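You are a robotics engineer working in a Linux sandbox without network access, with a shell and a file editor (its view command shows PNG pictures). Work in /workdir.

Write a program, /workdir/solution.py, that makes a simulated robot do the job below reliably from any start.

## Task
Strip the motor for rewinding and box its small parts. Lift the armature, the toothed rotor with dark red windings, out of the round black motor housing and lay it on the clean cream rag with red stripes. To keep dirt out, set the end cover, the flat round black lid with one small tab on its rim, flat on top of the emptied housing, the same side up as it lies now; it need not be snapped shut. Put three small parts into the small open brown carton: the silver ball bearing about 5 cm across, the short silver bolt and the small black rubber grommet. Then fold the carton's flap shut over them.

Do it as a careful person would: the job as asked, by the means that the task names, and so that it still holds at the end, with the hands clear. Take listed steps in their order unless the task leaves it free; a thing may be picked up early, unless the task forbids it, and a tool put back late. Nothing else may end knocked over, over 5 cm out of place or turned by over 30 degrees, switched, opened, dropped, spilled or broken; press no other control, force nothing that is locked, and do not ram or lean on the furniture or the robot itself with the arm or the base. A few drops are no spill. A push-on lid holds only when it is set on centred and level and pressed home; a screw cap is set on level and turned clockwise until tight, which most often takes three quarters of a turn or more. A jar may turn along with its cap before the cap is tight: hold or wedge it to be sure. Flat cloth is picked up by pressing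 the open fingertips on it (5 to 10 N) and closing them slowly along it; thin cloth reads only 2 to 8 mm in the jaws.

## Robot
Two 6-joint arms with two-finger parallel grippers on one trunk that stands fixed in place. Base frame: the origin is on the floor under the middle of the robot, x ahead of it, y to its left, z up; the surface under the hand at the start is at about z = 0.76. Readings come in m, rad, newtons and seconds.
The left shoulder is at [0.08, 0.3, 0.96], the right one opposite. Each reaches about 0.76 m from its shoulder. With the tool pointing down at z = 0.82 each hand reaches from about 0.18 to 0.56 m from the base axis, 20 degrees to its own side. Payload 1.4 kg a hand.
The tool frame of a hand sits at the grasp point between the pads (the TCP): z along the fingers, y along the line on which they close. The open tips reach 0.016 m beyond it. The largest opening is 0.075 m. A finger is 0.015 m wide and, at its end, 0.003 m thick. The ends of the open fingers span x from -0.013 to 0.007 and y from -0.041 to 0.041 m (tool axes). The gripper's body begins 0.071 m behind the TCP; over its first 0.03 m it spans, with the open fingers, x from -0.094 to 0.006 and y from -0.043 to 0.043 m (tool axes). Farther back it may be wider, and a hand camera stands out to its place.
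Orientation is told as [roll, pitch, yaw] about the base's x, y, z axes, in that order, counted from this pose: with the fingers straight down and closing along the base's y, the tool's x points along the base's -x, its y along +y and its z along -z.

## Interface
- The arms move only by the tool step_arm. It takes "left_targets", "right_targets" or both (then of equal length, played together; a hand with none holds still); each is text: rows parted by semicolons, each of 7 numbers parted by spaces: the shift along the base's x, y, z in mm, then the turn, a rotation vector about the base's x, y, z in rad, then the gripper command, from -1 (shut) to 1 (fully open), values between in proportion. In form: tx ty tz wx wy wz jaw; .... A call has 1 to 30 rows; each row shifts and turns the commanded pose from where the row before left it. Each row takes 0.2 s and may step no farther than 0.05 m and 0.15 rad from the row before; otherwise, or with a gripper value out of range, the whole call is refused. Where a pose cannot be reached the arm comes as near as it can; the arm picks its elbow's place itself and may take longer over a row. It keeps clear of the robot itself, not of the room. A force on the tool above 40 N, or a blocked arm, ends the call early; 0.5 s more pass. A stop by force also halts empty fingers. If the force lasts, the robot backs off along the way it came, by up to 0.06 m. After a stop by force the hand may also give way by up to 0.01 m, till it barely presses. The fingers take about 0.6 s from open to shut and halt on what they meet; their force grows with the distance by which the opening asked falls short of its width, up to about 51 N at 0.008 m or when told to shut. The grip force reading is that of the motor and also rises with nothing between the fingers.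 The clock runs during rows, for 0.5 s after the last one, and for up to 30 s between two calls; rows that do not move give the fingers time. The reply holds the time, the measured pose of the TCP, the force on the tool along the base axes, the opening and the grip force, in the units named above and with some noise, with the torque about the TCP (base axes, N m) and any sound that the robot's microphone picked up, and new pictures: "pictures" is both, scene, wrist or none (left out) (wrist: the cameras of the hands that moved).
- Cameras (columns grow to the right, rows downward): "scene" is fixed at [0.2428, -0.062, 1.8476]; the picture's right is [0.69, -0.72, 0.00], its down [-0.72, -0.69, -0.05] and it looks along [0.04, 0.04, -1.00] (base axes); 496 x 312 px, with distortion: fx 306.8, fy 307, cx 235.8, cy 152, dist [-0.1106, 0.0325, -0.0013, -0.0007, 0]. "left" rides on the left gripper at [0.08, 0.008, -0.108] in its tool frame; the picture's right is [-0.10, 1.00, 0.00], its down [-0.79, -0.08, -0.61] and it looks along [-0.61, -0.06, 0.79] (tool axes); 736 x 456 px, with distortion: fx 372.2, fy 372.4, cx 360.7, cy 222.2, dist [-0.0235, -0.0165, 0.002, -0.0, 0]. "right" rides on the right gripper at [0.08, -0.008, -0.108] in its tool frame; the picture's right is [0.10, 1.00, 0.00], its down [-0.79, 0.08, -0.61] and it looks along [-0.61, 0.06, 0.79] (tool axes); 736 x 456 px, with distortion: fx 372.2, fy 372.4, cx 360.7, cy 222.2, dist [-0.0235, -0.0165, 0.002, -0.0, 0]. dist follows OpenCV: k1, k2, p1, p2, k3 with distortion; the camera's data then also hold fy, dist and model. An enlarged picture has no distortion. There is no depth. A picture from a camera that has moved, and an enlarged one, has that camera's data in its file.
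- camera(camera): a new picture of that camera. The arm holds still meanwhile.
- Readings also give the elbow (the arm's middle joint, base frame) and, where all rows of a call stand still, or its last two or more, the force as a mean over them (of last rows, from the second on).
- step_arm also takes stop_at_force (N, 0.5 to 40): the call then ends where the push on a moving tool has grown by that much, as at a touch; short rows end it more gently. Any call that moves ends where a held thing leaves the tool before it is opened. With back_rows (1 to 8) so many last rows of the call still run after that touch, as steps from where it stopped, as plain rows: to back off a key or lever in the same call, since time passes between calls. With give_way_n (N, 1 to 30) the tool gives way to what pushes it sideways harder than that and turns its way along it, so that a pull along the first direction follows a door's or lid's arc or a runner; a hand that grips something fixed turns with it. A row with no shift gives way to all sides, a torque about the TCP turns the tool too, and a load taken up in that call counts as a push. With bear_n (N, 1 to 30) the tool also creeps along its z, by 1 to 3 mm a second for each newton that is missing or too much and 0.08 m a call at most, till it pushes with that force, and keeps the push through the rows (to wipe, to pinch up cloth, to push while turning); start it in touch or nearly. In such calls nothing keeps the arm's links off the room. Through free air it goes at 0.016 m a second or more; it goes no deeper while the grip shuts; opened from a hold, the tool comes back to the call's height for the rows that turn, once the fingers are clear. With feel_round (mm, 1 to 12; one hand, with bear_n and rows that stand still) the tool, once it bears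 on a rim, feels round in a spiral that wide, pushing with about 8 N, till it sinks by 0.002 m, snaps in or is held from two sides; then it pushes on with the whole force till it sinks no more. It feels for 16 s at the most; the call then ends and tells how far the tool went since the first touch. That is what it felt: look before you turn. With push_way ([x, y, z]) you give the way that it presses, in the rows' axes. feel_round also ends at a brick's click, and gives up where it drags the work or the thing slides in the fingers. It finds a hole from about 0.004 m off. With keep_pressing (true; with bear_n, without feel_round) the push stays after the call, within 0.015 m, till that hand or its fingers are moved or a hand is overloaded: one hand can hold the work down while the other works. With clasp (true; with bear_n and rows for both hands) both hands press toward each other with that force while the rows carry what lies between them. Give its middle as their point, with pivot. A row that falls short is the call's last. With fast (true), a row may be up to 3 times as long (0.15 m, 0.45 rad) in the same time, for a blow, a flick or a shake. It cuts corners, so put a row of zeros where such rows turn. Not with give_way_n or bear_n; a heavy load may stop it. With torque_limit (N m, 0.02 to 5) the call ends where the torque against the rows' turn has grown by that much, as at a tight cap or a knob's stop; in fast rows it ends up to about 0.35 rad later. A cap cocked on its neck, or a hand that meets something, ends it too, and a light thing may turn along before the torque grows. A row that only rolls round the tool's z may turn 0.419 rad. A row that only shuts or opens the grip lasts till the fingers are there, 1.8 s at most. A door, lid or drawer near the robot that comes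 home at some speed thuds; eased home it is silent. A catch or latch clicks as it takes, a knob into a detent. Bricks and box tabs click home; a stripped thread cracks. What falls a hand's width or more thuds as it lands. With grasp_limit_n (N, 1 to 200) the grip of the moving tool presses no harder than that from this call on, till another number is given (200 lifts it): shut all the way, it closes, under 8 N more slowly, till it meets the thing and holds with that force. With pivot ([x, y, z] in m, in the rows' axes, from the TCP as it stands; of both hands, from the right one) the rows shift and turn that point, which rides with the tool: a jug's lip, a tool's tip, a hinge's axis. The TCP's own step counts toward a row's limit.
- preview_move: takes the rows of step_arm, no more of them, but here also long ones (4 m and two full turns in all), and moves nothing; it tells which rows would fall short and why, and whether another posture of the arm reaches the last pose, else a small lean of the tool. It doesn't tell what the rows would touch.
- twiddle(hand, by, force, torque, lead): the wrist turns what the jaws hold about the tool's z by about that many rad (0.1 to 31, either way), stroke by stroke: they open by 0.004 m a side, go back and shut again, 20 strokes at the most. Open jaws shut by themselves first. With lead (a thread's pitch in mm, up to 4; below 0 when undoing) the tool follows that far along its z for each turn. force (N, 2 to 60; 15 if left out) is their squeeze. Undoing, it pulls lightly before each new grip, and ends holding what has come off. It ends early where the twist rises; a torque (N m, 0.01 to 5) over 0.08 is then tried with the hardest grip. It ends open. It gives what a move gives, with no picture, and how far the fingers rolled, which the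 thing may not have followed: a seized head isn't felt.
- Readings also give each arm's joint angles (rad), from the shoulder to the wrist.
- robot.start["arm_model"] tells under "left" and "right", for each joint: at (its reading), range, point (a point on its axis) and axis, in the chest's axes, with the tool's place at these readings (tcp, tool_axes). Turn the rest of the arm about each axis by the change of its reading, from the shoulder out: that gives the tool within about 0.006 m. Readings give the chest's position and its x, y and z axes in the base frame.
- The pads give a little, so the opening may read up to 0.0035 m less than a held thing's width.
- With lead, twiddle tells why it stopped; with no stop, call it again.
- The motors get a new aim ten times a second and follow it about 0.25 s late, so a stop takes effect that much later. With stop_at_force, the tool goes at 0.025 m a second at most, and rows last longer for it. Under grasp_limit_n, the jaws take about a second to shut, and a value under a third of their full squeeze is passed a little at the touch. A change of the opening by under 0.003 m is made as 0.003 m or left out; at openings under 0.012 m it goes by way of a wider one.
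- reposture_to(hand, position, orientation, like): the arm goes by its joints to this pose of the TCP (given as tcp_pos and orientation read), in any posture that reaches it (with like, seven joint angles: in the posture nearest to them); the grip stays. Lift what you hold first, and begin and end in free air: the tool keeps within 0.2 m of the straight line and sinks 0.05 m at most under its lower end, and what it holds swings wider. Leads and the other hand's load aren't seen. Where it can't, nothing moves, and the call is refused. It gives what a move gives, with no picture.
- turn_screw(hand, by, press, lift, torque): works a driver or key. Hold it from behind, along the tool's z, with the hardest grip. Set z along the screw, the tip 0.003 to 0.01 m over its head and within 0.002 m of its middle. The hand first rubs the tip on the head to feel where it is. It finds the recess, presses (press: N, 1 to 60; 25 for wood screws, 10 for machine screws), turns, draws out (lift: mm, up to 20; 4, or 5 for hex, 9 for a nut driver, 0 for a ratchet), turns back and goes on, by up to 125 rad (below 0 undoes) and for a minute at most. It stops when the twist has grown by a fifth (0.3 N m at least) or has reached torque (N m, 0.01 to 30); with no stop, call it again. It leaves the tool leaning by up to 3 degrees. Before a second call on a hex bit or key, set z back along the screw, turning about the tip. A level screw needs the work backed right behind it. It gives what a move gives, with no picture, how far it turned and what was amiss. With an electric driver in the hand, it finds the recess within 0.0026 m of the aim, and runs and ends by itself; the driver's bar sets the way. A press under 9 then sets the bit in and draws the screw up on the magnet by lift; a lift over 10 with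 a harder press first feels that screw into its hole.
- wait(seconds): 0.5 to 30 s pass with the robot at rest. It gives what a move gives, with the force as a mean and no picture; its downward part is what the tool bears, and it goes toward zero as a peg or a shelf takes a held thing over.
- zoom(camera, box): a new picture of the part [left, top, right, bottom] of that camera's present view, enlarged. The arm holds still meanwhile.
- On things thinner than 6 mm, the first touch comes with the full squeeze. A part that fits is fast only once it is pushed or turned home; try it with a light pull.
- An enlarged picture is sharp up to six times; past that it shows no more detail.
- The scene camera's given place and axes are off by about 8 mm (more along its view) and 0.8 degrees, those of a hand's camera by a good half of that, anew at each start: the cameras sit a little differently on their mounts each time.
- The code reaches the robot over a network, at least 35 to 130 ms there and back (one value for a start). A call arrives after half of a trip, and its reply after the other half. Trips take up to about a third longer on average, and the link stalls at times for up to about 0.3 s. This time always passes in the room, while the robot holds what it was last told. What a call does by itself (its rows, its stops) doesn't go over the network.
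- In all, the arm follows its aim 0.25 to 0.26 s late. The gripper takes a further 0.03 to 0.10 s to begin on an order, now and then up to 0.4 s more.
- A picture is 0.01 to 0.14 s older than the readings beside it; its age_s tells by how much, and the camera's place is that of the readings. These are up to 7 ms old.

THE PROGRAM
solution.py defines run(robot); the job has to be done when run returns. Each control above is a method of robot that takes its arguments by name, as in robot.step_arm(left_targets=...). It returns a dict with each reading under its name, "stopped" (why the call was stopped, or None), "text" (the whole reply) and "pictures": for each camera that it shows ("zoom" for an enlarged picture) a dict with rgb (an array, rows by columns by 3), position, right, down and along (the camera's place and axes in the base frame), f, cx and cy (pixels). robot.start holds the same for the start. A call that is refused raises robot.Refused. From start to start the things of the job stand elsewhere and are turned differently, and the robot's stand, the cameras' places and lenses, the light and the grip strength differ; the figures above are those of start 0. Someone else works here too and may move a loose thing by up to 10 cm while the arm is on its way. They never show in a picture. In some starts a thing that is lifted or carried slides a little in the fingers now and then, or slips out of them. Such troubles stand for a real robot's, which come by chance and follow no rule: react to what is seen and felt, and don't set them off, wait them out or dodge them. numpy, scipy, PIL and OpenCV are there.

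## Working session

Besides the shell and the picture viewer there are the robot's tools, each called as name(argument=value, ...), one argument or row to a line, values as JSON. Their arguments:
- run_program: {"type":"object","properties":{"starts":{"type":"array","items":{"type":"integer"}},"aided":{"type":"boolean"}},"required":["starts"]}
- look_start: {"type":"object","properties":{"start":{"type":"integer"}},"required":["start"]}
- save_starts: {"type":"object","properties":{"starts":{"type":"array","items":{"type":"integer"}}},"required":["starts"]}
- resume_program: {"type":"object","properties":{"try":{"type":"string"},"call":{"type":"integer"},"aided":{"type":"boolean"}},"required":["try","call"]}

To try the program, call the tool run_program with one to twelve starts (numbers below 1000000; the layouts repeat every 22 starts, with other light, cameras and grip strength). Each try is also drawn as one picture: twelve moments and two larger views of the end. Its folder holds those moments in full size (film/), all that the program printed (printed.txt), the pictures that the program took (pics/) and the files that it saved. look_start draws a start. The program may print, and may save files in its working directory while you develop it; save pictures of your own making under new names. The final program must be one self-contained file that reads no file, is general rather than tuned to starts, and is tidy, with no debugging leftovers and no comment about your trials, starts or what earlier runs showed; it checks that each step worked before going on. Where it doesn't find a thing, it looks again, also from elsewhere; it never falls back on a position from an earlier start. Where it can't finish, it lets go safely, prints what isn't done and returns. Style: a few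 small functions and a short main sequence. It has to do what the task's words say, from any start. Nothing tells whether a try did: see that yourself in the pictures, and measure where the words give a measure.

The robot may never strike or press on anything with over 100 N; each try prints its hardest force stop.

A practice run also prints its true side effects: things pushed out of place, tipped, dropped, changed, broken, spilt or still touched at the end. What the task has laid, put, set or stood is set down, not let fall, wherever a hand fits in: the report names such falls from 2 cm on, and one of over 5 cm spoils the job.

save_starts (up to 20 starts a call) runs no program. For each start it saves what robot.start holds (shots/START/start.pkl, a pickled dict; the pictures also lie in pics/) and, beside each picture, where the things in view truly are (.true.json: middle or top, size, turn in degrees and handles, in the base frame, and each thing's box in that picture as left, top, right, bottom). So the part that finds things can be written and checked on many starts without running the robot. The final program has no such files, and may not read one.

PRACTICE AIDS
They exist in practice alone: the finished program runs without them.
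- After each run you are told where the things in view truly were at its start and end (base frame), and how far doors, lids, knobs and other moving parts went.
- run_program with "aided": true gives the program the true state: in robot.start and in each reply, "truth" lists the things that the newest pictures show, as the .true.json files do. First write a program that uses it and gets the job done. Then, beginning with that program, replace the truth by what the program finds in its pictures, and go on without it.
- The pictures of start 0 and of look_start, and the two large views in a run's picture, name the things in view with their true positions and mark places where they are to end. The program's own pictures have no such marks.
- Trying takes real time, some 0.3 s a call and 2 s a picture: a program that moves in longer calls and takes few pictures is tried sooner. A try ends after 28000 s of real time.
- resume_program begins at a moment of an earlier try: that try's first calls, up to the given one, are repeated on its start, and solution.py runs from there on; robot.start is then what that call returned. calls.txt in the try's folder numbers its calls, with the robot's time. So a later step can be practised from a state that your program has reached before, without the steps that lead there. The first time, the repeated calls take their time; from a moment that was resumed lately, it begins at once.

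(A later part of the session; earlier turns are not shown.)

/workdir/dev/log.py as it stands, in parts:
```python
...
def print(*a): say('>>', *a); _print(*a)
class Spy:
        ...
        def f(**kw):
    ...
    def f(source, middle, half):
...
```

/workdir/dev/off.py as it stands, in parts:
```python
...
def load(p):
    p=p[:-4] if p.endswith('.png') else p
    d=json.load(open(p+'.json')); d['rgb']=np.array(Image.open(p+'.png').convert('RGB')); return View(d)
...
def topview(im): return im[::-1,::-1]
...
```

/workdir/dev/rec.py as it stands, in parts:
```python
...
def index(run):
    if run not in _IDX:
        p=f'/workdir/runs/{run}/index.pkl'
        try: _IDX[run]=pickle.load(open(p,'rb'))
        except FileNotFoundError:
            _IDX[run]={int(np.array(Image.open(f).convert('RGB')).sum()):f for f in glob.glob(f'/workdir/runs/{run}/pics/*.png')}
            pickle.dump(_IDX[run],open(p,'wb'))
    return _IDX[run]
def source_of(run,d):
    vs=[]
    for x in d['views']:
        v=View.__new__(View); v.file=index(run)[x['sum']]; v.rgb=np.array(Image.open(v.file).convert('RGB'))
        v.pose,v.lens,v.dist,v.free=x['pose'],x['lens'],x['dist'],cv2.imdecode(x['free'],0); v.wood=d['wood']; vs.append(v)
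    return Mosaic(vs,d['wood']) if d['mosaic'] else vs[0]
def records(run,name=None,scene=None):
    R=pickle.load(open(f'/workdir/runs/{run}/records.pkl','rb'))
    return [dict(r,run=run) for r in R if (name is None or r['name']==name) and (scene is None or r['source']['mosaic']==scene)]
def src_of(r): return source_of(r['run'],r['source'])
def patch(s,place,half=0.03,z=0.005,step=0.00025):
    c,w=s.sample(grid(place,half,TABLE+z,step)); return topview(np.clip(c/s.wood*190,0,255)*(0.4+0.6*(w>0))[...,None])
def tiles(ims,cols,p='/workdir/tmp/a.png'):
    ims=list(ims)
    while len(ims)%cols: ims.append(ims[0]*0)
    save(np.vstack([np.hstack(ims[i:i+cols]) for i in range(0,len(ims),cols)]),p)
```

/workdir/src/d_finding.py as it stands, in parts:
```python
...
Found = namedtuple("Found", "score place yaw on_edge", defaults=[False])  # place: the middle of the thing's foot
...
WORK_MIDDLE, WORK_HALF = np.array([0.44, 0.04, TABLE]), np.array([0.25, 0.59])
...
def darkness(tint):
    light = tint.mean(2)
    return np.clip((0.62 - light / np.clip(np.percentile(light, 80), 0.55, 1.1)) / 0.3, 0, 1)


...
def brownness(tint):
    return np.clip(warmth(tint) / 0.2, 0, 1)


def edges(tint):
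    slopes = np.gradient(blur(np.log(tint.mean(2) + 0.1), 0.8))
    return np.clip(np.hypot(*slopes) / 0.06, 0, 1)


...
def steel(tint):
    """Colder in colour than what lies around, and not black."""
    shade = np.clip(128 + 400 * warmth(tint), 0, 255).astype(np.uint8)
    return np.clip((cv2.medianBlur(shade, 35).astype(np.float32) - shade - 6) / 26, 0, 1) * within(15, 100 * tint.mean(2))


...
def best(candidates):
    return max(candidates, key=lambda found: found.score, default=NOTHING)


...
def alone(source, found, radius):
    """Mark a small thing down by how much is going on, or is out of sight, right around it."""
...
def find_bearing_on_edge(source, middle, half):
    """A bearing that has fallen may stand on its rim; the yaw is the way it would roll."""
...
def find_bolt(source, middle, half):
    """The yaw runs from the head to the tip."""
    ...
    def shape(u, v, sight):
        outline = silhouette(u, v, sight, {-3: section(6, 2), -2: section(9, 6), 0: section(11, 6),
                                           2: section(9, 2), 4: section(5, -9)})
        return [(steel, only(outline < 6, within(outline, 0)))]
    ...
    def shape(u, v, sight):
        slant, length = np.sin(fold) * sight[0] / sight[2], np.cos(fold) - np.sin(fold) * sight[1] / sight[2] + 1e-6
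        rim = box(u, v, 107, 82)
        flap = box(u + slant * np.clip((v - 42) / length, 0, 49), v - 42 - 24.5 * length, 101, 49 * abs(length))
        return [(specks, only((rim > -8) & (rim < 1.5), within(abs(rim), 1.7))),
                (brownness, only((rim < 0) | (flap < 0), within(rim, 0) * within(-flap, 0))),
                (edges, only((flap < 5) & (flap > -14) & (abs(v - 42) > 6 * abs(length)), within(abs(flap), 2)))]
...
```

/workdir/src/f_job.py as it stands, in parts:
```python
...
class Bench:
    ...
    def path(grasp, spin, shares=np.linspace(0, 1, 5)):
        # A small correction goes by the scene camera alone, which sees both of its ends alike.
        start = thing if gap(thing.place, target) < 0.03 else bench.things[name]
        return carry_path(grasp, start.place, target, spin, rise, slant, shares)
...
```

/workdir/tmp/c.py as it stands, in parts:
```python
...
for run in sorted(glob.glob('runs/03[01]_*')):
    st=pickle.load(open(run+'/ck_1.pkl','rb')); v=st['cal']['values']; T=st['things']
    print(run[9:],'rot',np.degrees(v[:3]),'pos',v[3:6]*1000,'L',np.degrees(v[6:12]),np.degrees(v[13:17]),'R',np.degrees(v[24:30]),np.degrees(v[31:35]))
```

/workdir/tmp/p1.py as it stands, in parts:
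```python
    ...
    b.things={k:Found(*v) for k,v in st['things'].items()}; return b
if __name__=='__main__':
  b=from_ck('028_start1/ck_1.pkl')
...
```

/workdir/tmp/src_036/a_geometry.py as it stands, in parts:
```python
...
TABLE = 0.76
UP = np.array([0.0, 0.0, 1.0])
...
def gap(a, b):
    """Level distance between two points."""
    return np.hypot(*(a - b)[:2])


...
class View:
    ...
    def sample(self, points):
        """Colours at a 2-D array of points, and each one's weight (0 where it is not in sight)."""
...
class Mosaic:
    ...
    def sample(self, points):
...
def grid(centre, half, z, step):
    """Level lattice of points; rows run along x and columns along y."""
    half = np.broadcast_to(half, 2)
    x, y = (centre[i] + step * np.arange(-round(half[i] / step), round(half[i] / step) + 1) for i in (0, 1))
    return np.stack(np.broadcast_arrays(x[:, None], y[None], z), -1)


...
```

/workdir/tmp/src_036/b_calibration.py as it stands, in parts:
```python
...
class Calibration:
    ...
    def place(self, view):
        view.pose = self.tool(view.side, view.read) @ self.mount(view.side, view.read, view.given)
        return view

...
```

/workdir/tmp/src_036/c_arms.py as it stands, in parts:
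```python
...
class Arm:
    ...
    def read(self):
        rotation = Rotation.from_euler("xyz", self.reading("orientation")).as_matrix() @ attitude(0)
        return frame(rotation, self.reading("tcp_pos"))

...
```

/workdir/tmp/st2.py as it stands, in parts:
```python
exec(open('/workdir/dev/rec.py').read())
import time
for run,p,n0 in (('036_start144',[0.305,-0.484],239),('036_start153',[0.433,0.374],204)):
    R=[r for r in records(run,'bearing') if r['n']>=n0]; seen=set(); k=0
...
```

run_program(
  starts=[23,29,32,35,38],
  aided=true,
)

```text
start 23: the program ran to its end; ended at 174 s after 128 calls; force stops 0; side effects: none; picture: runs/039_start23/film.png
truly, at the start (base frame, m): motor armature middle [0.48, 0.18, 0.797], turned -90.0 degrees; clean cream rag middle [0.423, 0.388, 0.761], its own corners [[0.316, 0.485, 0.761], [0.325, 0.288, 0.761], [0.523, 0.295, 0.762], [0.515, 0.492, 0.761]], 100% lying open; motor end cover middle [0.521, 0.0, 0.774], turned -90.0 degrees; motor housing middle [0.48, 0.174, 0.783], turned -90.0 degrees; old bearing middle [0.321, 0.185, 0.767], turned -121.0 degrees; small open carton middle [0.324, -0.103, 0.817], turned 101.0 degrees; rubber grommet middle [0.395, 0.009, 0.771], turned -77.0 degrees; short bolt middle [0.394, 0.071, 0.764], turned 155.0 degrees; carton flap middle [0.258, -0.116, 0.881], turned to 11.7 degrees (shut 180.0, open 0.0); compressor shaft middle [0.654, 0.297, 0.904], turned to -0.0 degrees (shut 0.0, open 360.0); air-con compressor middle [0.672, 0.295, 0.833], turned -90.0 degrees; small pry bar middle [0.725, 0.241, 0.767], turned 4.0 degrees; small spanner middle [0.76, 0.188, 0.765], turned -30.0 degrees; grey screwdriver middle [0.698, 0.011, 0.776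], turned -13.0 degrees; small hex key middle [0.765, 0.165, 0.766], turned -92.0 degrees; extension bar middle [0.698, 0.051, 0.768], turned -22.0 degrees
truly, at the end (base frame, m): motor armature middle [0.48, 0.18, 0.797], turned -90.0 degrees; clean cream rag middle [0.423, 0.388, 0.761], its own corners [[0.316, 0.485, 0.761], [0.325, 0.288, 0.761], [0.523, 0.295, 0.762], [0.515, 0.492, 0.761]], 100% lying open; motor end cover middle [0.521, 0.0, 0.774], turned -90.0 degrees; motor housing middle [0.48, 0.174, 0.783], turned -90.0 degrees; old bearing middle [0.349, -0.361, 0.784], turned 9.0 degrees; small open carton middle [0.324, -0.103, 0.817], turned 101.0 degrees; rubber grommet middle [0.395, 0.009, 0.771], turned -77.0 degrees; short bolt middle [0.394, 0.071, 0.764], turned 155.0 degrees; carton flap middle [0.258, -0.116, 0.881], turned to 11.7 degrees (shut 180.0, open 0.0); vice jaw middle [0.43, -0.768, 0.83], slid to -0.0 (shut 0.0, open 0.08); vice screw bar middle [0.43, -0.843, 0.806], turned to -0.0 degrees (shut 0.0, open 200.0)
truly, parts that move: carton flap turns from 180 (shut) to 0 (open) degrees: 11.7 at the start, 11.7 to 11.7 on the way, 11.7 at the end; compressor shaft turns from 0 (shut) to 360 (open) degrees: -0 at the start, -0 to -0 on the way, -0 at the end; vice jaw slides from 0 (shut) to 80 (open) mm: -0 at the start, -0 to -0 on the way, -0 at the end; vice screw bar turns from 0 (shut) to 200 (open) degrees: -0 at the start, -0 to -0 on the way, -0 at the end; compressor pulley seat turns from 0 (shut) to 360 (open) degrees: 0 at the start, 0 to 0 on the way, 0 at the end

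start 29: the program ran to its end; ended at 175 s after 130 calls; force stops 0; side effects: none; picture: runs/039_start29/film.png
truly, at the start (base frame, m): motor armature middle [0.43, 0.23, 0.797], turned -90.0 degrees; clean cream rag middle [0.373, 0.438, 0.761], its own corners [[0.266, 0.535, 0.761], [0.275, 0.338, 0.761], [0.473, 0.345, 0.762], [0.465, 0.542, 0.761]], 100% lying open; motor end cover middle [0.471, 0.05, 0.774], turned -90.0 degrees; motor housing middle [0.43, 0.224, 0.783], turned -90.0 degrees; old bearing middle [0.257, 0.299, 0.767], turned 37.0 degrees; small open carton middle [0.388, -0.13, 0.817], turned 155.0 degrees; rubber grommet middle [0.287, 0.112, 0.771], turned -16.0 degrees; carton flap middle [0.36, -0.191, 0.881], turned to 11.7 degrees (shut 180.0, open 0.0); compressor shaft middle [0.604, 0.347, 0.904], turned to -0.0 degrees (shut 0.0, open 360.0); compressor pulley seat middle [0.604, 0.347, 0.863], turned to 0.0 degrees (shut 0.0, open 360.0); air-con compressor middle [0.622, 0.345, 0.833], turned -90.0 degrees; small pry bar middle [0.675, 0.291, 0.767], turned 4.0 degrees; grey screwdriver middle [0.648, 0.061, 0.776], turned -13.0 degrees; extension bar middle [0.648, 0.101, 0.768], turned -22.0 degrees; small spanner middle [0.71, 0.238, 0.765], turned -30.0 degrees; small hex key middle [0.715, 0.215, 0.766], turned -92.0 degrees
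truly, at the end (base frame, m): motor armature middle [0.43, 0.23, 0.797], turned -90.0 degrees; clean cream rag middle [0.373, 0.438, 0.761], its own corners [[0.266, 0.535, 0.761], [0.275, 0.338, 0.761], [0.473, 0.345, 0.762], [0.465, 0.542, 0.761]], 100% lying open; motor end cover middle [0.471, 0.05, 0.774], turned -90.0 degrees; motor housing middle [0.43, 0.224, 0.783], turned -90.0 degrees; old bearing middle [0.305, -0.281, 0.784], turned -131.0 degrees; small open carton middle [0.388, -0.13, 0.817], turned 155.0 degrees; rubber grommet middle [0.287, 0.112, 0.771], turned -16.0 degrees; carton flap middle [0.359, -0.191, 0.878], turned to 4.2 degrees (shut 180.0, open 0.0); vice jaw middle [0.38, -0.718, 0.83], slid to -0.0 (shut 0.0, open 0.08); vice screw bar middle [0.38, -0.793, 0.806], turned to -0.0 degrees (shut 0.0, open 200.0)
truly, parts that move: carton flap turns from 180 (shut) to 0 (open) degrees: 11.7 at the start, 4.2 to 11.7 on the way, 4.2 at the end; compressor shaft turns from 0 (shut) to 360 (open) degrees: -0 at the start, -0 to -0 on the way, -0 at the end; compressor pulley seat turns from 0 (shut) to 360 (open) degrees: 0 at the start, 0 to 0 on the way, 0 at the end; vice jaw slides from 0 (shut) to 80 (open) mm: -0 at the start, -0 to -0 on the way, -0 at the end; vice screw bar turns from 0 (shut) to 200 (open) degrees: -0 at the start, -0 to -0 on the way, -0 at the end

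start 32: the program ran to its end; ended at 228 s after 164 calls; force stops 0; side effects: none; picture: runs/039_start32/film.png
truly, at the start (base frame, m): motor armature middle [0.48, 0.23, 0.797], turned -90.0 degrees; clean cream rag middle [0.423, 0.438, 0.761], its own corners [[0.316, 0.535, 0.761], [0.325, 0.338, 0.761], [0.523, 0.345, 0.762], [0.515, 0.542, 0.761]], 100% lying open; motor end cover middle [0.521, 0.05, 0.774], turned -90.0 degrees; motor housing middle [0.48, 0.224, 0.783], turned -90.0 degrees; old bearing middle [0.311, 0.164, 0.767], turned -11.0 degrees; small open carton middle [0.356, -0.098, 0.817], turned 122.0 degrees; rubber grommet middle [0.372, 0.131, 0.771], turned 168.0 degrees; carton flap middle [0.299, -0.133, 0.881], turned to 11.7 degrees (shut 180.0, open 0.0); compressor pulley seat middle [0.654, 0.347, 0.863], turned to 0.0 degrees (shut 0.0, open 360.0); air-con compressor middle [0.672, 0.345, 0.833], turned -90.0 degrees; small pry bar middle [0.725, 0.291, 0.767], turned 4.0 degrees; grey screwdriver middle [0.698, 0.061, 0.776], turned -13.0 degrees; extension bar middle [0.698, 0.101, 0.768], turned -22.0 degrees; small spanner middle [0.76, 0.238, 0.765], turned -30.0 degrees; small hex key middle [0.765, 0.215, 0.766], turned -92.0 degrees; medium hex key middle [0.729, 0.151, 0.766], turned -160.0 degrees
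truly, at the end (base frame, m): motor armature middle [0.48, 0.23, 0.797], turned -90.0 degrees; clean cream rag middle [0.423, 0.438, 0.761], its own corners [[0.316, 0.535, 0.761], [0.325, 0.338, 0.761], [0.523, 0.345, 0.762], [0.515, 0.542, 0.761]], 100% lying open; motor end cover middle [0.521, 0.05, 0.774], turned -90.0 degrees; motor housing middle [0.48, 0.224, 0.783], turned -90.0 degrees; old bearing middle [0.43, -0.364, 0.784], turned 150.0 degrees; small open carton middle [0.356, -0.098, 0.817], turned 122.0 degrees; rubber grommet middle [0.372, 0.131, 0.771], turned 168.0 degrees; carton flap middle [0.299, -0.133, 0.881], turned to 11.7 degrees (shut 180.0, open 0.0); vice jaw middle [0.43, -0.718, 0.83], slid to -0.0 (shut 0.0, open 0.08); vice screw bar middle [0.43, -0.793, 0.806], turned to -0.0 degrees (shut 0.0, open 200.0); six-hundred-millimetre wiper pack middle [0.099, 1.002, 1.07], turned 0.0 degrees; six-hundred-millimetre wiper pack middle [0.181, 1.006, 1.07], turned 0.0 degrees; six-hundred-millimetre wiper pack middle [0.017, 1.006, 1.07], turned 0.0 degrees
truly, parts that move: carton flap turns from 180 (shut) to 0 (open) degrees: 11.7 at the start, 11.7 to 11.7 on the way, 11.7 at the end; compressor pulley seat turns from 0 (shut) to 360 (open) degrees: 0 at the start, 0 to 0 on the way, 0 at the end; vice jaw slides from 0 (shut) to 80 (open) mm: -0 at the start, -0 to -0 on the way, -0 at the end; vice screw bar turns from 0 (shut) to 200 (open) degrees: -0 at the start, -0 to -0 on the way, -0 at the end; compressor shaft turns from 0 (shut) to 360 (open) degrees: -0 at the start, -0 to -0 on the way, -0 at the end

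start 35: the program ran to its end; ended at 193 s after 150 calls; force stops 0; side effects: none; picture: runs/039_start35/film.png
truly, at the start (base frame, m): motor armature middle [0.43, 0.23, 0.797], turned -90.0 degrees; clean cream rag middle [0.373, 0.438, 0.761], its own corners [[0.266, 0.535, 0.761], [0.275, 0.338, 0.761], [0.473, 0.345, 0.762], [0.465, 0.542, 0.761]], 100% lying open; motor end cover middle [0.373, -0.008, 0.774], turned -109.0 degrees; motor housing middle [0.43, 0.224, 0.783], turned -90.0 degrees; old bearing middle [0.314, 0.237, 0.767], turned -156.0 degrees; small open carton middle [0.276, -0.165, 0.817], turned -3.0 degrees; rubber grommet middle [0.384, 0.119, 0.771], turned -98.0 degrees; carton flap middle [0.279, -0.098, 0.881], turned to 11.7 degrees (shut 180.0, open 0.0); compressor shaft middle [0.604, 0.347, 0.904], turned to -0.0 degrees (shut 0.0, open 360.0); compressor pulley seat middle [0.604, 0.347, 0.863], turned to 0.0 degrees (shut 0.0, open 360.0); air-con compressor middle [0.622, 0.345, 0.833], turned -90.0 degrees; small pry bar middle [0.675, 0.291, 0.767], turned 4.0 degrees; grey screwdriver middle [0.648, 0.061, 0.776], turned -13.0 degrees; extension bar middle [0.648, 0.101, 0.768], turned -22.0 degrees; small spanner middle [0.71, 0.238, 0.765], turned -30.0 degrees; small hex key middle [0.715, 0.215, 0.766], turned -92.0 degrees
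truly, at the end (base frame, m): motor armature middle [0.43, 0.23, 0.797], turned -90.0 degrees; clean cream rag middle [0.373, 0.438, 0.761], its own corners [[0.266, 0.535, 0.761], [0.275, 0.338, 0.761], [0.473, 0.345, 0.762], [0.465, 0.542, 0.761]], 100% lying open; motor end cover middle [0.373, -0.008, 0.774], turned -109.0 degrees; motor housing middle [0.43, 0.224, 0.783], turned -90.0 degrees; old bearing middle [0.382, -0.365, 0.784], turned 154.0 degrees; small open carton middle [0.276, -0.165, 0.817], turned -3.0 degrees; rubber grommet middle [0.384, 0.119, 0.771], turned -98.0 degrees; short bolt middle [0.289, 0.131, 0.764], turned 56.0 degrees; carton flap middle [0.279, -0.098, 0.881], turned to 11.7 degrees (shut 180.0, open 0.0); vice jaw middle [0.38, -0.718, 0.83], slid to -0.0 (shut 0.0, open 0.08); vice screw bar middle [0.38, -0.793, 0.806], turned to -0.0 degrees (shut 0.0, open 200.0)
truly, parts that move: carton flap turns from 180 (shut) to 0 (open) degrees: 11.7 at the start, 11.7 to 11.7 on the way, 11.7 at the end; compressor shaft turns from 0 (shut) to 360 (open) degrees: -0 at the start, -0 to -0 on the way, -0 at the end; compressor pulley seat turns from 0 (shut) to 360 (open) degrees: 0 at the start, 0 to 0 on the way, 0 at the end; vice jaw slides from 0 (shut) to 80 (open) mm: -0 at the start, -0 to -0 on the way, -0 at the end; vice screw bar turns from 0 (shut) to 200 (open) degrees: -0 at the start, -0 to -0 on the way, -0 at the end

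start 38: the program ran to its end; ended at 241 s after 168 calls; force stops 0; side effects: none; picture: runs/039_start38/film.png
truly, at the start (base frame, m): motor armature middle [0.43, 0.23, 0.797], turned -90.0 degrees; clean cream rag middle [0.373, 0.438, 0.761], its own corners [[0.266, 0.535, 0.761], [0.275, 0.338, 0.761], [0.473, 0.345, 0.762], [0.465, 0.542, 0.761]], 100% lying open; motor end cover middle [0.398, 0.071, 0.774], turned -14.0 degrees; motor housing middle [0.43, 0.224, 0.783], turned -90.0 degrees; old bearing middle [0.325, 0.234, 0.767], turned -95.0 degrees; small open carton middle [0.328, -0.137, 0.817], turned -25.0 degrees; rubber grommet middle [0.253, -0.007, 0.771], turned 176.0 degrees; short bolt middle [0.345, 0.181, 0.764], turned -58.0 degrees; carton flap middle [0.357, -0.076, 0.881], turned to 11.7 degrees (shut 180.0, open 0.0); compressor pulley seat middle [0.604, 0.347, 0.863], turned to 0.0 degrees (shut 0.0, open 360.0); air-con compressor middle [0.622, 0.345, 0.833], turned -90.0 degrees; small pry bar middle [0.675, 0.291, 0.767], turned 4.0 degrees; grey screwdriver middle [0.648, 0.061, 0.776], turned -13.0 degrees; extension bar middle [0.648, 0.101, 0.768], turned -22.0 degrees; small spanner middle [0.71, 0.238, 0.765], turned -30.0 degrees; small hex key middle [0.715, 0.215, 0.766], turned -92.0 degrees
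truly, at the end (base frame, m): motor armature middle [0.43, 0.23, 0.797], turned -90.0 degrees; clean cream rag middle [0.373, 0.438, 0.761], its own corners [[0.266, 0.535, 0.761], [0.275, 0.338, 0.761], [0.473, 0.345, 0.762], [0.465, 0.542, 0.761]], 100% lying open; motor end cover middle [0.398, 0.071, 0.774], turned -14.0 degrees; motor housing middle [0.43, 0.224, 0.783], turned -90.0 degrees; old bearing middle [0.299, -0.373, 0.784], turned -154.0 degrees; small open carton middle [0.328, -0.136, 0.817], turned -25.0 degrees; rubber grommet middle [0.253, -0.007, 0.771], turned 176.0 degrees; short bolt middle [0.345, 0.181, 0.764], turned -58.0 degrees; carton flap middle [0.357, -0.076, 0.881], turned to 11.7 degrees (shut 180.0, open 0.0); vice jaw middle [0.38, -0.718, 0.83], slid to -0.0 (shut 0.0, open 0.08); vice screw bar middle [0.38, -0.793, 0.806], turned to -0.0 degrees (shut 0.0, open 200.0)
truly, parts that move: carton flap turns from 180 (shut) to 0 (open) degrees: 11.7 at the start, 11.7 to 11.7 on the way, 11.7 at the end; compressor pulley seat turns from 0 (shut) to 360 (open) degrees: 0 at the start, 0 to 0 on the way, 0 at the end; vice jaw slides from 0 (shut) to 80 (open) mm: -0 at the start, -0 to -0 on the way, -0 at the end; vice screw bar turns from 0 (shut) to 200 (open) degrees: -0 at the start, -0 to -0 on the way, -0 at the end; compressor shaft turns from 0 (shut) to 360 (open) degrees: -0 at the start, -0 to -0 on the way, -0 at the end
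```

```bash
cd /workdir && for s in 23 29 32 35 38; do echo == $s; grep "TRUE\|edge\|touch\|harness\|Error" runs/039_start$s/log.txt | tail -5 | cut -c1-330; done
```

```text
== 23
[105  159] touch miss [-1.   1.4  0. ] [0.3 0.2 0.3] steps 2 [ 0.6  1.7 -1.8] [-0.4, -1.0, -0.6] [-0.4, -0.2, 2.3]
[113  172] TRUE {'name': 'old bearing', 'centre': [0.349, -0.361, 0.784], 'size': [0.052, 0.052, 0.015], 'yaw': 9.0, 'tilt': 90, 'foot_top_z': [0.75, 0.818]}
[128  172] edge [Found(score=0.5514440772098506, place=array([ 0.23, -0.46,  0.76]), yaw=np.float64(1.4398966328953218), on_edge=True), Found(score=0.49388575200719353, place=array([0.67, 0.11, 0.76]), yaw=np.float64(-0.6544984694978736), on_edge=True), Found(score=0.4622155836261038, place=array([0.61, 0.04, 0.76]), yaw=np.floa
== 29
[105  159] touch miss [-1.3 -0.1 -0.6] [0.1 0.5 0.1] steps 2 [-0.9 -0.3 -4.8] [0.5, 0.1, 0.9] [-1.7, 0.3, 3.0]
[113  173] TRUE {'name': 'old bearing', 'centre': [0.305, -0.281, 0.784], 'size': [0.052, 0.052, 0.015], 'yaw': -131.0, 'tilt': 90, 'foot_top_z': [0.75, 0.818]}
[130  173] edge [Found(score=0.563976795860197, place=array([0.56, 0.08, 0.76]), yaw=np.float64(1.0471975511965976), on_edge=True), Found(score=0.5605808522038835, place=array([0.63, 0.15, 0.76]), yaw=np.float64(-0.9162978572970231), on_edge=True), Found(score=0.48070516518404827, place=array([ 0.5 , -0.01,  0.76]), yaw=np.float
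== 32
[ 59   88]    locate bolt 18 Found(score=np.float32(0.5246394), place=array([0.67, 0.11, 0.76]), yaw=np.float64(-0.2617993877991494), on_edge=False)
[ 82  131] harness the bearing is not where it was
[125  185] touch miss [-2.2  0.5 -0.8] [ 0.1  0.7 -0.2] steps 2 [ 2.4  1.9 -3.7] [-2.1, 0.5, 0.1] [-2.7, 2.2, 2.5]
[133  197] TRUE {'name': 'old bearing', 'centre': [0.43, -0.364, 0.784], 'size': [0.052, 0.052, 0.015], 'yaw': 150.0, 'tilt': 90, 'foot_top_z': [0.75, 0.818]}
[148  197] edge [Found(score=0.6895901118075173, place=array([0.61, 0.37, 0.76]), yaw=np.float64(1.4398966328953218), on_edge=True), Found(score=0.6038718834380947, place=array([0.67, 0.39, 0.76]), yaw=np.float64(-0.6544984694978736), on_edge=True), Found(score=0.5602910002295384, place=array([0.61, 0.55, 0.76]), yaw=np.float64(
== 35
[109  147] touch miss [ 0.9  0.9 -0.3] [ 0.1 -0.   0.3] steps 2 [ 0.9 -0.1 -2.3] [-2.1, -0.8, -0.7] [-6.3, -1.1, 3.9]
[117  162] TRUE {'name': 'old bearing', 'centre': [0.382, -0.365, 0.784], 'size': [0.052, 0.052, 0.015], 'yaw': 154.0, 'tilt': 90, 'foot_top_z': [0.75, 0.818]}
[134  162] edge [Found(score=0.5807858915795506, place=array([0.57, 0.08, 0.76]), yaw=np.float64(1.0471975511965976), on_edge=True), Found(score=0.5462286374211737, place=array([0.63, 0.15, 0.76]), yaw=np.float64(-0.9162978572970231), on_edge=True), Found(score=0.5257597986981228, place=array([0.58, 0.4 , 0.76]), yaw=np.float64(
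== 38
[ 84  128] harness the bearing is not where it was
[130  187] touch miss [-0.8 -0.9  1.2] [-0.3 -0.2  0.1] steps 3 [ 3.3 -3.4 -5.5] [-0.2, 1.1, 1.1] [-1.0, -0.4, 4.0]
[138  203] TRUE {'name': 'old bearing', 'centre': [0.299, -0.373, 0.784], 'size': [0.052, 0.052, 0.015], 'yaw': -154.0, 'tilt': 90, 'foot_top_z': [0.75, 0.818]}
[152  203] edge [Found(score=0.5636851503361219, place=array([0.56, 0.39, 0.76]), yaw=np.float64(1.3089969389957472), on_edge=True), Found(score=0.5310111292727893, place=array([0.62, 0.41, 0.76]), yaw=np.float64(-0.7853981633974483), on_edge=True), Found(score=0.5228386511625076, place=array([0.5 , 0.38, 0.76]), yaw=np.float64(
```

```bash
cd /workdir && grep "bolt" runs/039_start32/log.txt | head -8 | cut -c1-200; grep "bolt" runs/036_start142/log.txt | head -2 | cut -c1-200; cat > tmp/st3.py <<'E'
exec(open('/workdir/dev/rec.py').read())
S=[]
for run in ['039_start%d'%i for i in (23,29,32,35,38)]+['038_start4']:
    R=records_all=pickle.load(open(f'/workdir/runs/{run}/records.pkl','rb'))
    r=[r for r in R if r['name']=='edge' and r['n']==0][-1]
    first=[r for r in R if r['name']=='carton'][0]
    S.append((run,source_of(run,r['source']),source_of(run,first['source']),np.array(r['truth']['centre'])*[1,1,0]+UP*TABLE))
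for run,p,n0 in (('036_start144',[0.29,-0.48],239),('036_start153',[0.43,0.38],204)):
    S.append((run,src_of([r for r in records(run,'bearing',True) if r['n']>=n0][0]),src_of(records(run,'carton')[0]),np.append(p,TABLE)))
if __name__=='__main__':
    ims=[];ims2=[]
    for run,s,first,p in S:
        ims.append(patch(s,p,0.06,0.026,0.0007))
        c,w=s.sample(grid(p,0.06,TABLE+0.026,0.001)); f=steel(c/s.wood)
        ims2.append(cv2.resize(topview(np.dstack([f*255]*3)),ims[-1].shape[:2]))
        print(run,p.round(3),[(round(float(f.score),2),f.place[:2].round(3),round(np.degrees(f.yaw))) for f in find_bearing_on_edge(s,p,0.03)])
    tiles(ims+ims2,8)
E
python3 tmp/st3.py
```

```text
[ 59   88]    scene bolt all ['0.46 (276,271) 45', '0.40 (206,-144) -150']
[ 59   88]    locate bolt 1 False
[ 59   88]    locate bolt 18 Found(score=np.float32(0.5246394), place=array([0.67, 0.11, 0.76]), yaw=np.float64(-0.2617993877991494), on_edge=False)
[ 59   88] == STEP 3 put the bearing, the bolt and the grommet into the carton
[ 64   87]    scene bolt all ['0.61 (277,272) 45', '0.32 (604,230) -165']
[164  202] == STEP 3 put the bearing, the bolt and the grommet into the carton
039_start23 [ 0.35 -0.36  0.76] [(0.18, array([ 0.34, -0.36]), 7)]
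039_start29 [ 0.3  -0.28  0.76] [(0.36, array([ 0.29, -0.28]), 53)]
039_start32 [ 0.43 -0.36  0.76] [(0.4, array([ 0.42, -0.36]), -30)]
039_start35 [ 0.38 -0.36  0.76] [(0.5, array([ 0.37, -0.37]), -22)]
039_start38 [ 0.3  -0.37  0.76] [(0.41, array([ 0.32, -0.36]), 30)]
038_start4 [0.42 0.34 0.76] [(0.71, array([0.42, 0.34]), 15)]
036_start144 [ 0.29 -0.48  0.76] [(0.68, array([ 0.29, -0.48]), 75)]
036_start153 [0.43 0.38 0.76] [(0.6, array([0.43, 0.38]), 53)]
```

View /workdir/tmp/a.png

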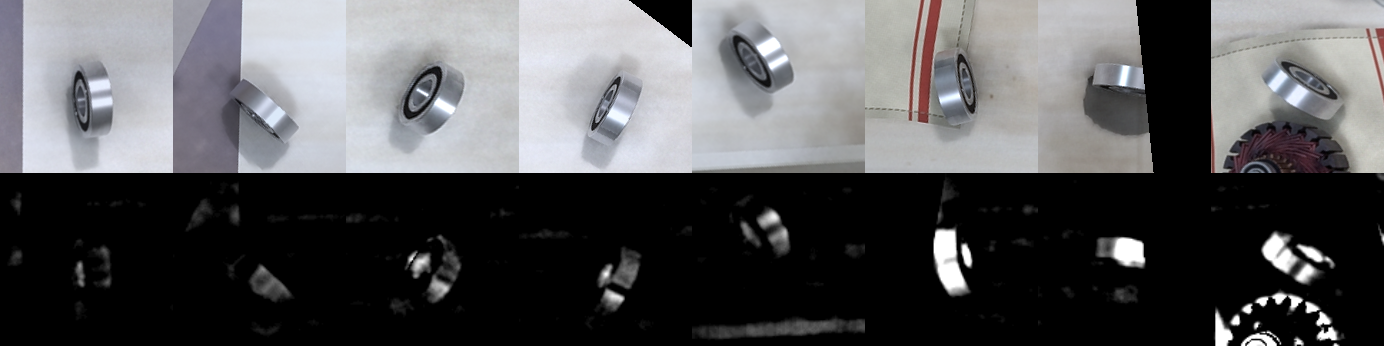

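```bash
cd /workdir && cat > tmp/b32.py <<'E'
exec(open('/workdir/dev/rec.py').read())
R=records('039_start32','bolt'); ims=[]
p=np.array([0.276,0.271,TABLE]); q=np.array([0.667,0.11,TABLE])
print(pickle.load(open('/workdir/runs/039_start32/ck_3.pkl','rb'))['bench']['front'])
for r in R[:19]:
    s=src_of(r)
    for pl in (p,q):
        F=[Found(*f) for f in r['found'] if gap(f[1],pl)<0.015]
        if s.sample(grid(pl,0.005,TABLE,0.002))[1].min()>0 and (F or pl is p):
            raw=best(find_bolt(s,pl,0.012)); print('pq'[pl is q],r['source']['mosaic'],[round(float(f.score),2) for f in F],'raw %.2f alone %.2f'%(raw.score,alone(s,raw,0.024).score), raw.place[:2].round(3))
            ims.append(patch(s,pl,0.04,0.005,0.0004))
tiles(ims,6)
E
python3 tmp/b32.py
```

```text
0.262
p True [0.46] raw 0.58 alone 0.46 [0.28 0.27]
q True [0.33] raw 0.69 alone 0.33 [0.66 0.11]
q False [0.32] raw 0.70 alone 0.32 [0.67 0.1 ]
p False [0.37] raw 0.62 alone 0.38 [0.28 0.27]
q False [0.45] raw 0.00 alone -0.52 [0. 0.]
q False [0.39] raw 0.75 alone 0.47 [0.67 0.11]
q False [0.48] raw 0.75 alone 0.50 [0.68 0.11]
p False [0.49] raw 0.62 alone 0.49 [0.28 0.27]
q False [0.45] raw 0.74 alone 0.47 [0.68 0.11]
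q False [0.4] raw 0.77 alone 0.50 [0.68 0.11]
q False [0.46] raw 0.00 alone -0.52 [0. 0.]
p False [0.35] raw 0.62 alone 0.36 [0.28 0.28]
p False [0.38] raw 0.44 alone 0.38 [0.28 0.28]
q False [0.51] raw 0.72 alone 0.54 [0.68 0.12]
q False [0.52] raw 0.70 alone 0.53 [0.67 0.11]
p False [0.2] raw 0.46 alone 0.21 [0.27 0.28]
```

View /workdir/tmp/a.png

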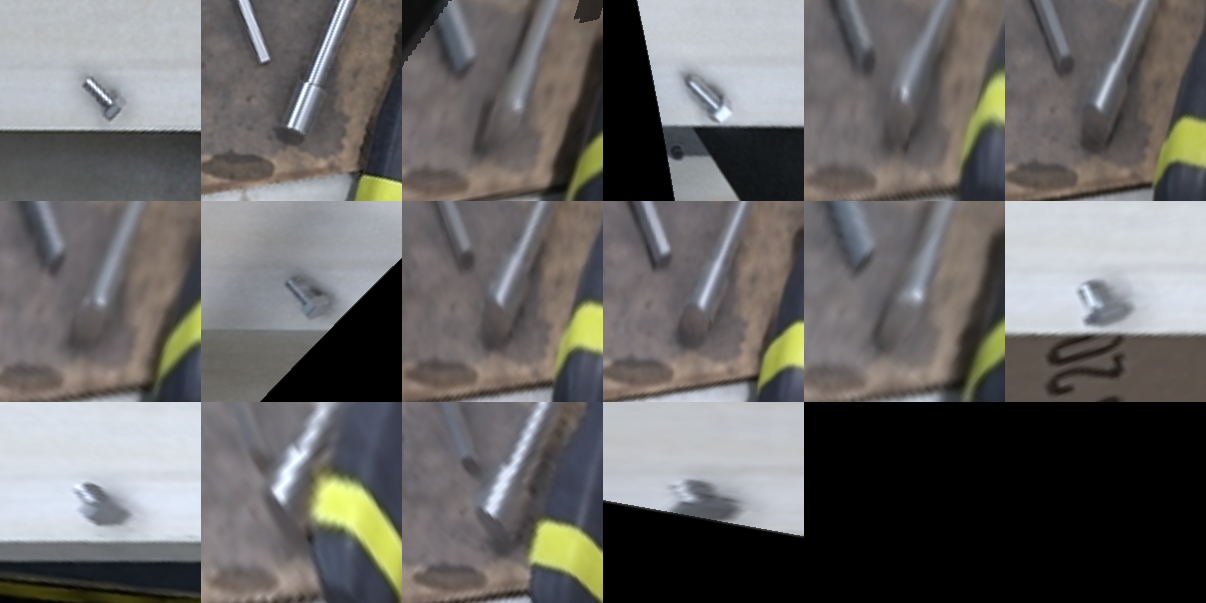

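```bash
cd /workdir && cat > tmp/al.py <<'E'
exec(open('/workdir/dev/rec.py').read())
import os,sys
def alone(source,found,radius):
    points = grid(found.place, radius + 0.01, TABLE + 0.005, 0.001)
    colours, weights = source.sample(points); d=points-found.place
    ring, tint = abs(np.linalg.norm(d[..., :2], axis=2) - radius) < 0.005, colours / source.wood
    OUT.append(dict(CUR,found=tuple(found),ang=np.arctan2(d[...,1],d[...,0])[ring].astype(np.float16),x=points[...,0][ring].astype(np.float32),seen=(weights>0)[ring],
        e=edges(tint)[ring].astype(np.float16),b=brownness(tint)[ring].astype(np.float16),k=darkness(tint)[ring].astype(np.float16)))
    return found
OUT=[]
runs=sorted(d for d in glob.glob('/workdir/runs/03[013689]_start*') if os.path.exists(d+'/records.pkl'))
for d in runs[int(sys.argv[1])::2]:
    run=os.path.basename(d); ck=[f for f in (d+'/ck_1.pkl',d+'/ck_3.pkl') if os.path.exists(f)][0]; st=pickle.load(open(ck,'rb'))
    R=pickle.load(open(d+'/records.pkl','rb')); srcs=[R[0]['source']]; seen=set()
    for r in R:
        if 'half' in r and np.max(r['half'])>0.1 and not r['source']['mosaic'] and len(seen)<18 and r['source']['views'][0]['sum'] not in seen:
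            seen.add(r['source']['views'][0]['sum']); srcs.append(r['source'])
    for i,sd in enumerate(srcs):
        s=source_of(run,sd)
        for name,f in (('bolt',find_bolt),('grommet',find_grommet)):
            if i and name=='grommet': continue
            true=st['things'][name][1] if name in st['things'] else np.zeros(3)
            if run=='039_start32' and name=='bolt': true=np.array([0.276,0.271,TABLE])
            CUR=dict(run=run,name=name,scene=sd['mosaic'],true=true,front=st['bench']['front'],housing=st['things']['housing'][1],things={k:v[1] for k,v in st['things'].items()}); f(s,WORK_MIDDLE,WORK_HALF)
pickle.dump(OUT,open('/workdir/tmp/al%s.pkl'%sys.argv[1],'wb'))
E
time (python3 tmp/al.py 0 & python3 tmp/al.py 1; wait)
cat > tmp/al2.py <<'E'
import pickle,numpy as np
C=[c for i in (0,1) for c in pickle.load(open('/workdir/tmp/al%d.pkl'%i,'rb'))]
g=lambda a,b:np.hypot(*(a-b)[:2])
C=[c for c in C if c['found'][1][0]>c['front']+0.004 and not any(g(c['found'][1],c['things'][k])<0.03 for k in ('armature','cover','housing'))]
def parts(c):
    u=np.where(c['seen'],c['e'].astype(float)+c['b']+c['k'],1.5); on=c['x']>c['front']+0.004
    quiet=min(u[np.cos(c['ang']-a)>0.3].mean() for a in np.arange(0,6.28,0.785))
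    return u.mean(),u[on].mean(),quiet
for c in C: c['p']=parts(c); c['ok']=g(c['found'][1],c['true'])<0.012
F={'old':lambda a,o,q:0.4*max(a-0.2,0),'floor':lambda a,o,q:0.4*max(o-0.2,0),'blend':lambda a,o,q:0.15*max(a-0.2,0)+0.6*max(q-0.15,0),'blend2':lambda a,o,q:0.25*max(a-0.3,0)+0.6*max(q-0.15,0),'fb':lambda a,o,q:0.3*max(o-0.2,0)+0.4*max(q-0.15,0)}
for name,scene in (('bolt',True),('bolt',False),('grommet',True)):
    D=[c for c in C if c['name']==name and c['scene']==scene]; print(name,scene,len(D),sum(c['ok'] for c in D))
    for k,f in F.items():
        s=lambda c:c['found'][0]-f(*c['p'])
        T=sorted(s(c) for c in D if c['ok']); N=sorted((c for c in D if not c['ok']),key=s)[::-1][:4]
        print('  %-6s'%k,np.round(T[:5],2),['%.2f %s (%d,%d)'%(s(c),c['run'][-3:],*c['found'][1][:2]*1000) for c in N])
E
python3 tmp/al2.py
```

```text
bolt True 487 55
  old    [0.46 0.53 0.56 0.61 0.63] ['0.52 116 (682,115)', '0.51 147 (634,126)', '0.51 151 (641,121)', '0.50 146 (633,76)']
  floor  [0.58 0.64 0.65 0.65 0.67] ['0.52 116 (682,115)', '0.51 147 (634,126)', '0.51 151 (641,121)', '0.50 146 (633,76)']
  blend  [0.54 0.6  0.61 0.61 0.61] ['0.57 t13 (497,-278)', '0.56 117 (527,-279)', '0.55 131 (477,-317)', '0.50 128 (435,-282)']
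  blend2 [0.53 0.6  0.6  0.61 0.62] ['0.53 t13 (497,-278)', '0.52 117 (527,-279)', '0.52 131 (477,-317)', '0.49 t17 (300,-60)']
  fb     [0.58 0.61 0.61 0.62 0.63] ['0.49 t13 (497,-278)', '0.47 126 (421,-38)', '0.46 t17 (300,-60)', '0.46 131 (477,-317)']
bolt False 788 12
  old    [0.2  0.35 0.37 0.38 0.49] ['0.58 144 (423,171)', '0.57 153 (467,407)', '0.56 153 (645,83)', '0.55 144 (625,109)']
  floor  [0.37 0.44 0.5  0.57 0.61] ['0.58 144 (423,171)', '0.57 153 (467,407)', '0.56 153 (645,83)', '0.55 144 (625,109)']
  blend  [0.36 0.42 0.52 0.52 0.57] ['0.71 144 (423,171)', '0.66 117 (422,167)', '0.65 117 (422,167)', '0.61 122 (513,27)']
  blend2 [0.32 0.43 0.48 0.48 0.56] ['0.68 144 (423,171)', '0.63 117 (422,167)', '0.62 153 (467,407)', '0.62 117 (422,167)']
  fb     [0.39 0.44 0.53 0.58 0.61] ['0.63 144 (423,171)', '0.58 153 (467,407)', '0.58 117 (422,167)', '0.57 122 (513,27)']
grommet True 413 55
  old    [0.64 0.69 0.72 0.72 0.72] ['0.58 146 (554,25)', '0.58 112 (610,55)', '0.57 113 (556,27)', '0.57 t10 (613,76)']
  floor  [0.69 0.72 0.72 0.74 0.74] ['0.58 146 (554,25)', '0.58 112 (610,55)', '0.57 113 (556,27)', '0.57 t10 (613,76)']
  blend  [0.62 0.64 0.65 0.67 0.68] ['0.63 146 (554,25)', '0.62 151 (561,73)', '0.62 t18 (565,27)', '0.62 t13 (558,70)']
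  blend2 [0.62 0.64 0.65 0.67 0.68] ['0.61 146 (554,25)', '0.61 151 (561,73)', '0.60 t18 (565,27)', '0.60 t13 (558,70)']
  fb     [0.64 0.65 0.65 0.68 0.69] ['0.59 146 (554,25)', '0.57 151 (561,73)', '0.57 112 (610,55)', '0.56 127 (561,88)']
real	4m37.430s
user	7m59.905s
sys	0m11.745s
```

```bash
cd /workdir && python3 - <<'E'
s=open('tmp/al2.py').read()
s=s.replace("<0.03 for k in","<(0.06 if k=='housing' else 0.03) for k in").replace("return u.mean(),u[on].mean(),quiet","return u.mean(),u[on].mean(),np.median(c['b'][on].astype(float))")
a=s.index("F={"); b=s.index("for name,scene")
s=s[:a]+"F={'floor':lambda a,o,q:0.4*max(o-0.2,0),'m2':lambda a,o,q:0.4*max(o-0.2,0)+0.2*q,'m4':lambda a,o,q:0.4*max(o-0.2,0)+0.4*q,'m3':lambda a,o,q:0.4*max(o+q-0.25,0)}\n"+s[b:]
open('tmp/al3.py','w').write(s)
E
python3 tmp/al3.py
```

```text
bolt True 462 55
  floor  [0.58 0.64 0.65 0.65 0.67] ['0.52 116 (682,115)', '0.51 147 (634,126)', '0.51 151 (641,121)', '0.50 146 (633,76)']
  m2     [0.58 0.61 0.61 0.61 0.62] ['0.51 147 (634,126)', '0.50 116 (682,115)', '0.49 151 (641,121)', '0.48 146 (633,76)']
  m4     [0.55 0.56 0.56 0.57 0.58] ['0.50 147 (634,126)', '0.49 116 (682,115)', '0.47 151 (641,121)', '0.46 146 (633,76)']
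  m3     [0.57 0.58 0.58 0.58 0.59] ['0.52 147 (634,126)', '0.51 116 (682,115)', '0.49 151 (641,121)', '0.48 146 (633,76)']
bolt False 757 12
  floor  [0.37 0.44 0.5  0.57 0.61] ['0.57 153 (467,407)', '0.56 153 (645,83)', '0.55 144 (625,109)', '0.55 122 (513,27)']
  m2     [0.37 0.44 0.5  0.57 0.61] ['0.57 153 (467,407)', '0.56 153 (645,83)', '0.55 122 (513,27)', '0.54 144 (625,109)']
  m4     [0.37 0.44 0.5  0.57 0.61] ['0.57 153 (467,407)', '0.56 153 (645,83)', '0.55 122 (513,27)', '0.54 144 (294,-523)']
  m3     [0.39 0.44 0.52 0.59 0.61] ['0.59 153 (467,407)', '0.58 153 (645,83)', '0.57 122 (513,27)', '0.56 144 (294,-523)']
grommet True 413 55
  floor  [0.69 0.72 0.72 0.74 0.74] ['0.58 146 (554,25)', '0.58 112 (610,55)', '0.57 113 (556,27)', '0.57 t10 (613,76)']
  m2     [0.65 0.66 0.67 0.69 0.7 ] ['0.57 146 (554,25)', '0.56 112 (610,55)', '0.55 t10 (613,76)', '0.55 124 (555,26)']
  m4     [0.6  0.61 0.62 0.63 0.66] ['0.57 146 (554,25)', '0.54 rt7 (557,64)', '0.54 t10 (613,76)', '0.54 112 (610,55)']
  m3     [0.62 0.63 0.64 0.65 0.68] ['0.59 146 (554,25)', '0.56 rt7 (557,64)', '0.56 t10 (613,76)', '0.56 112 (610,55)']
```

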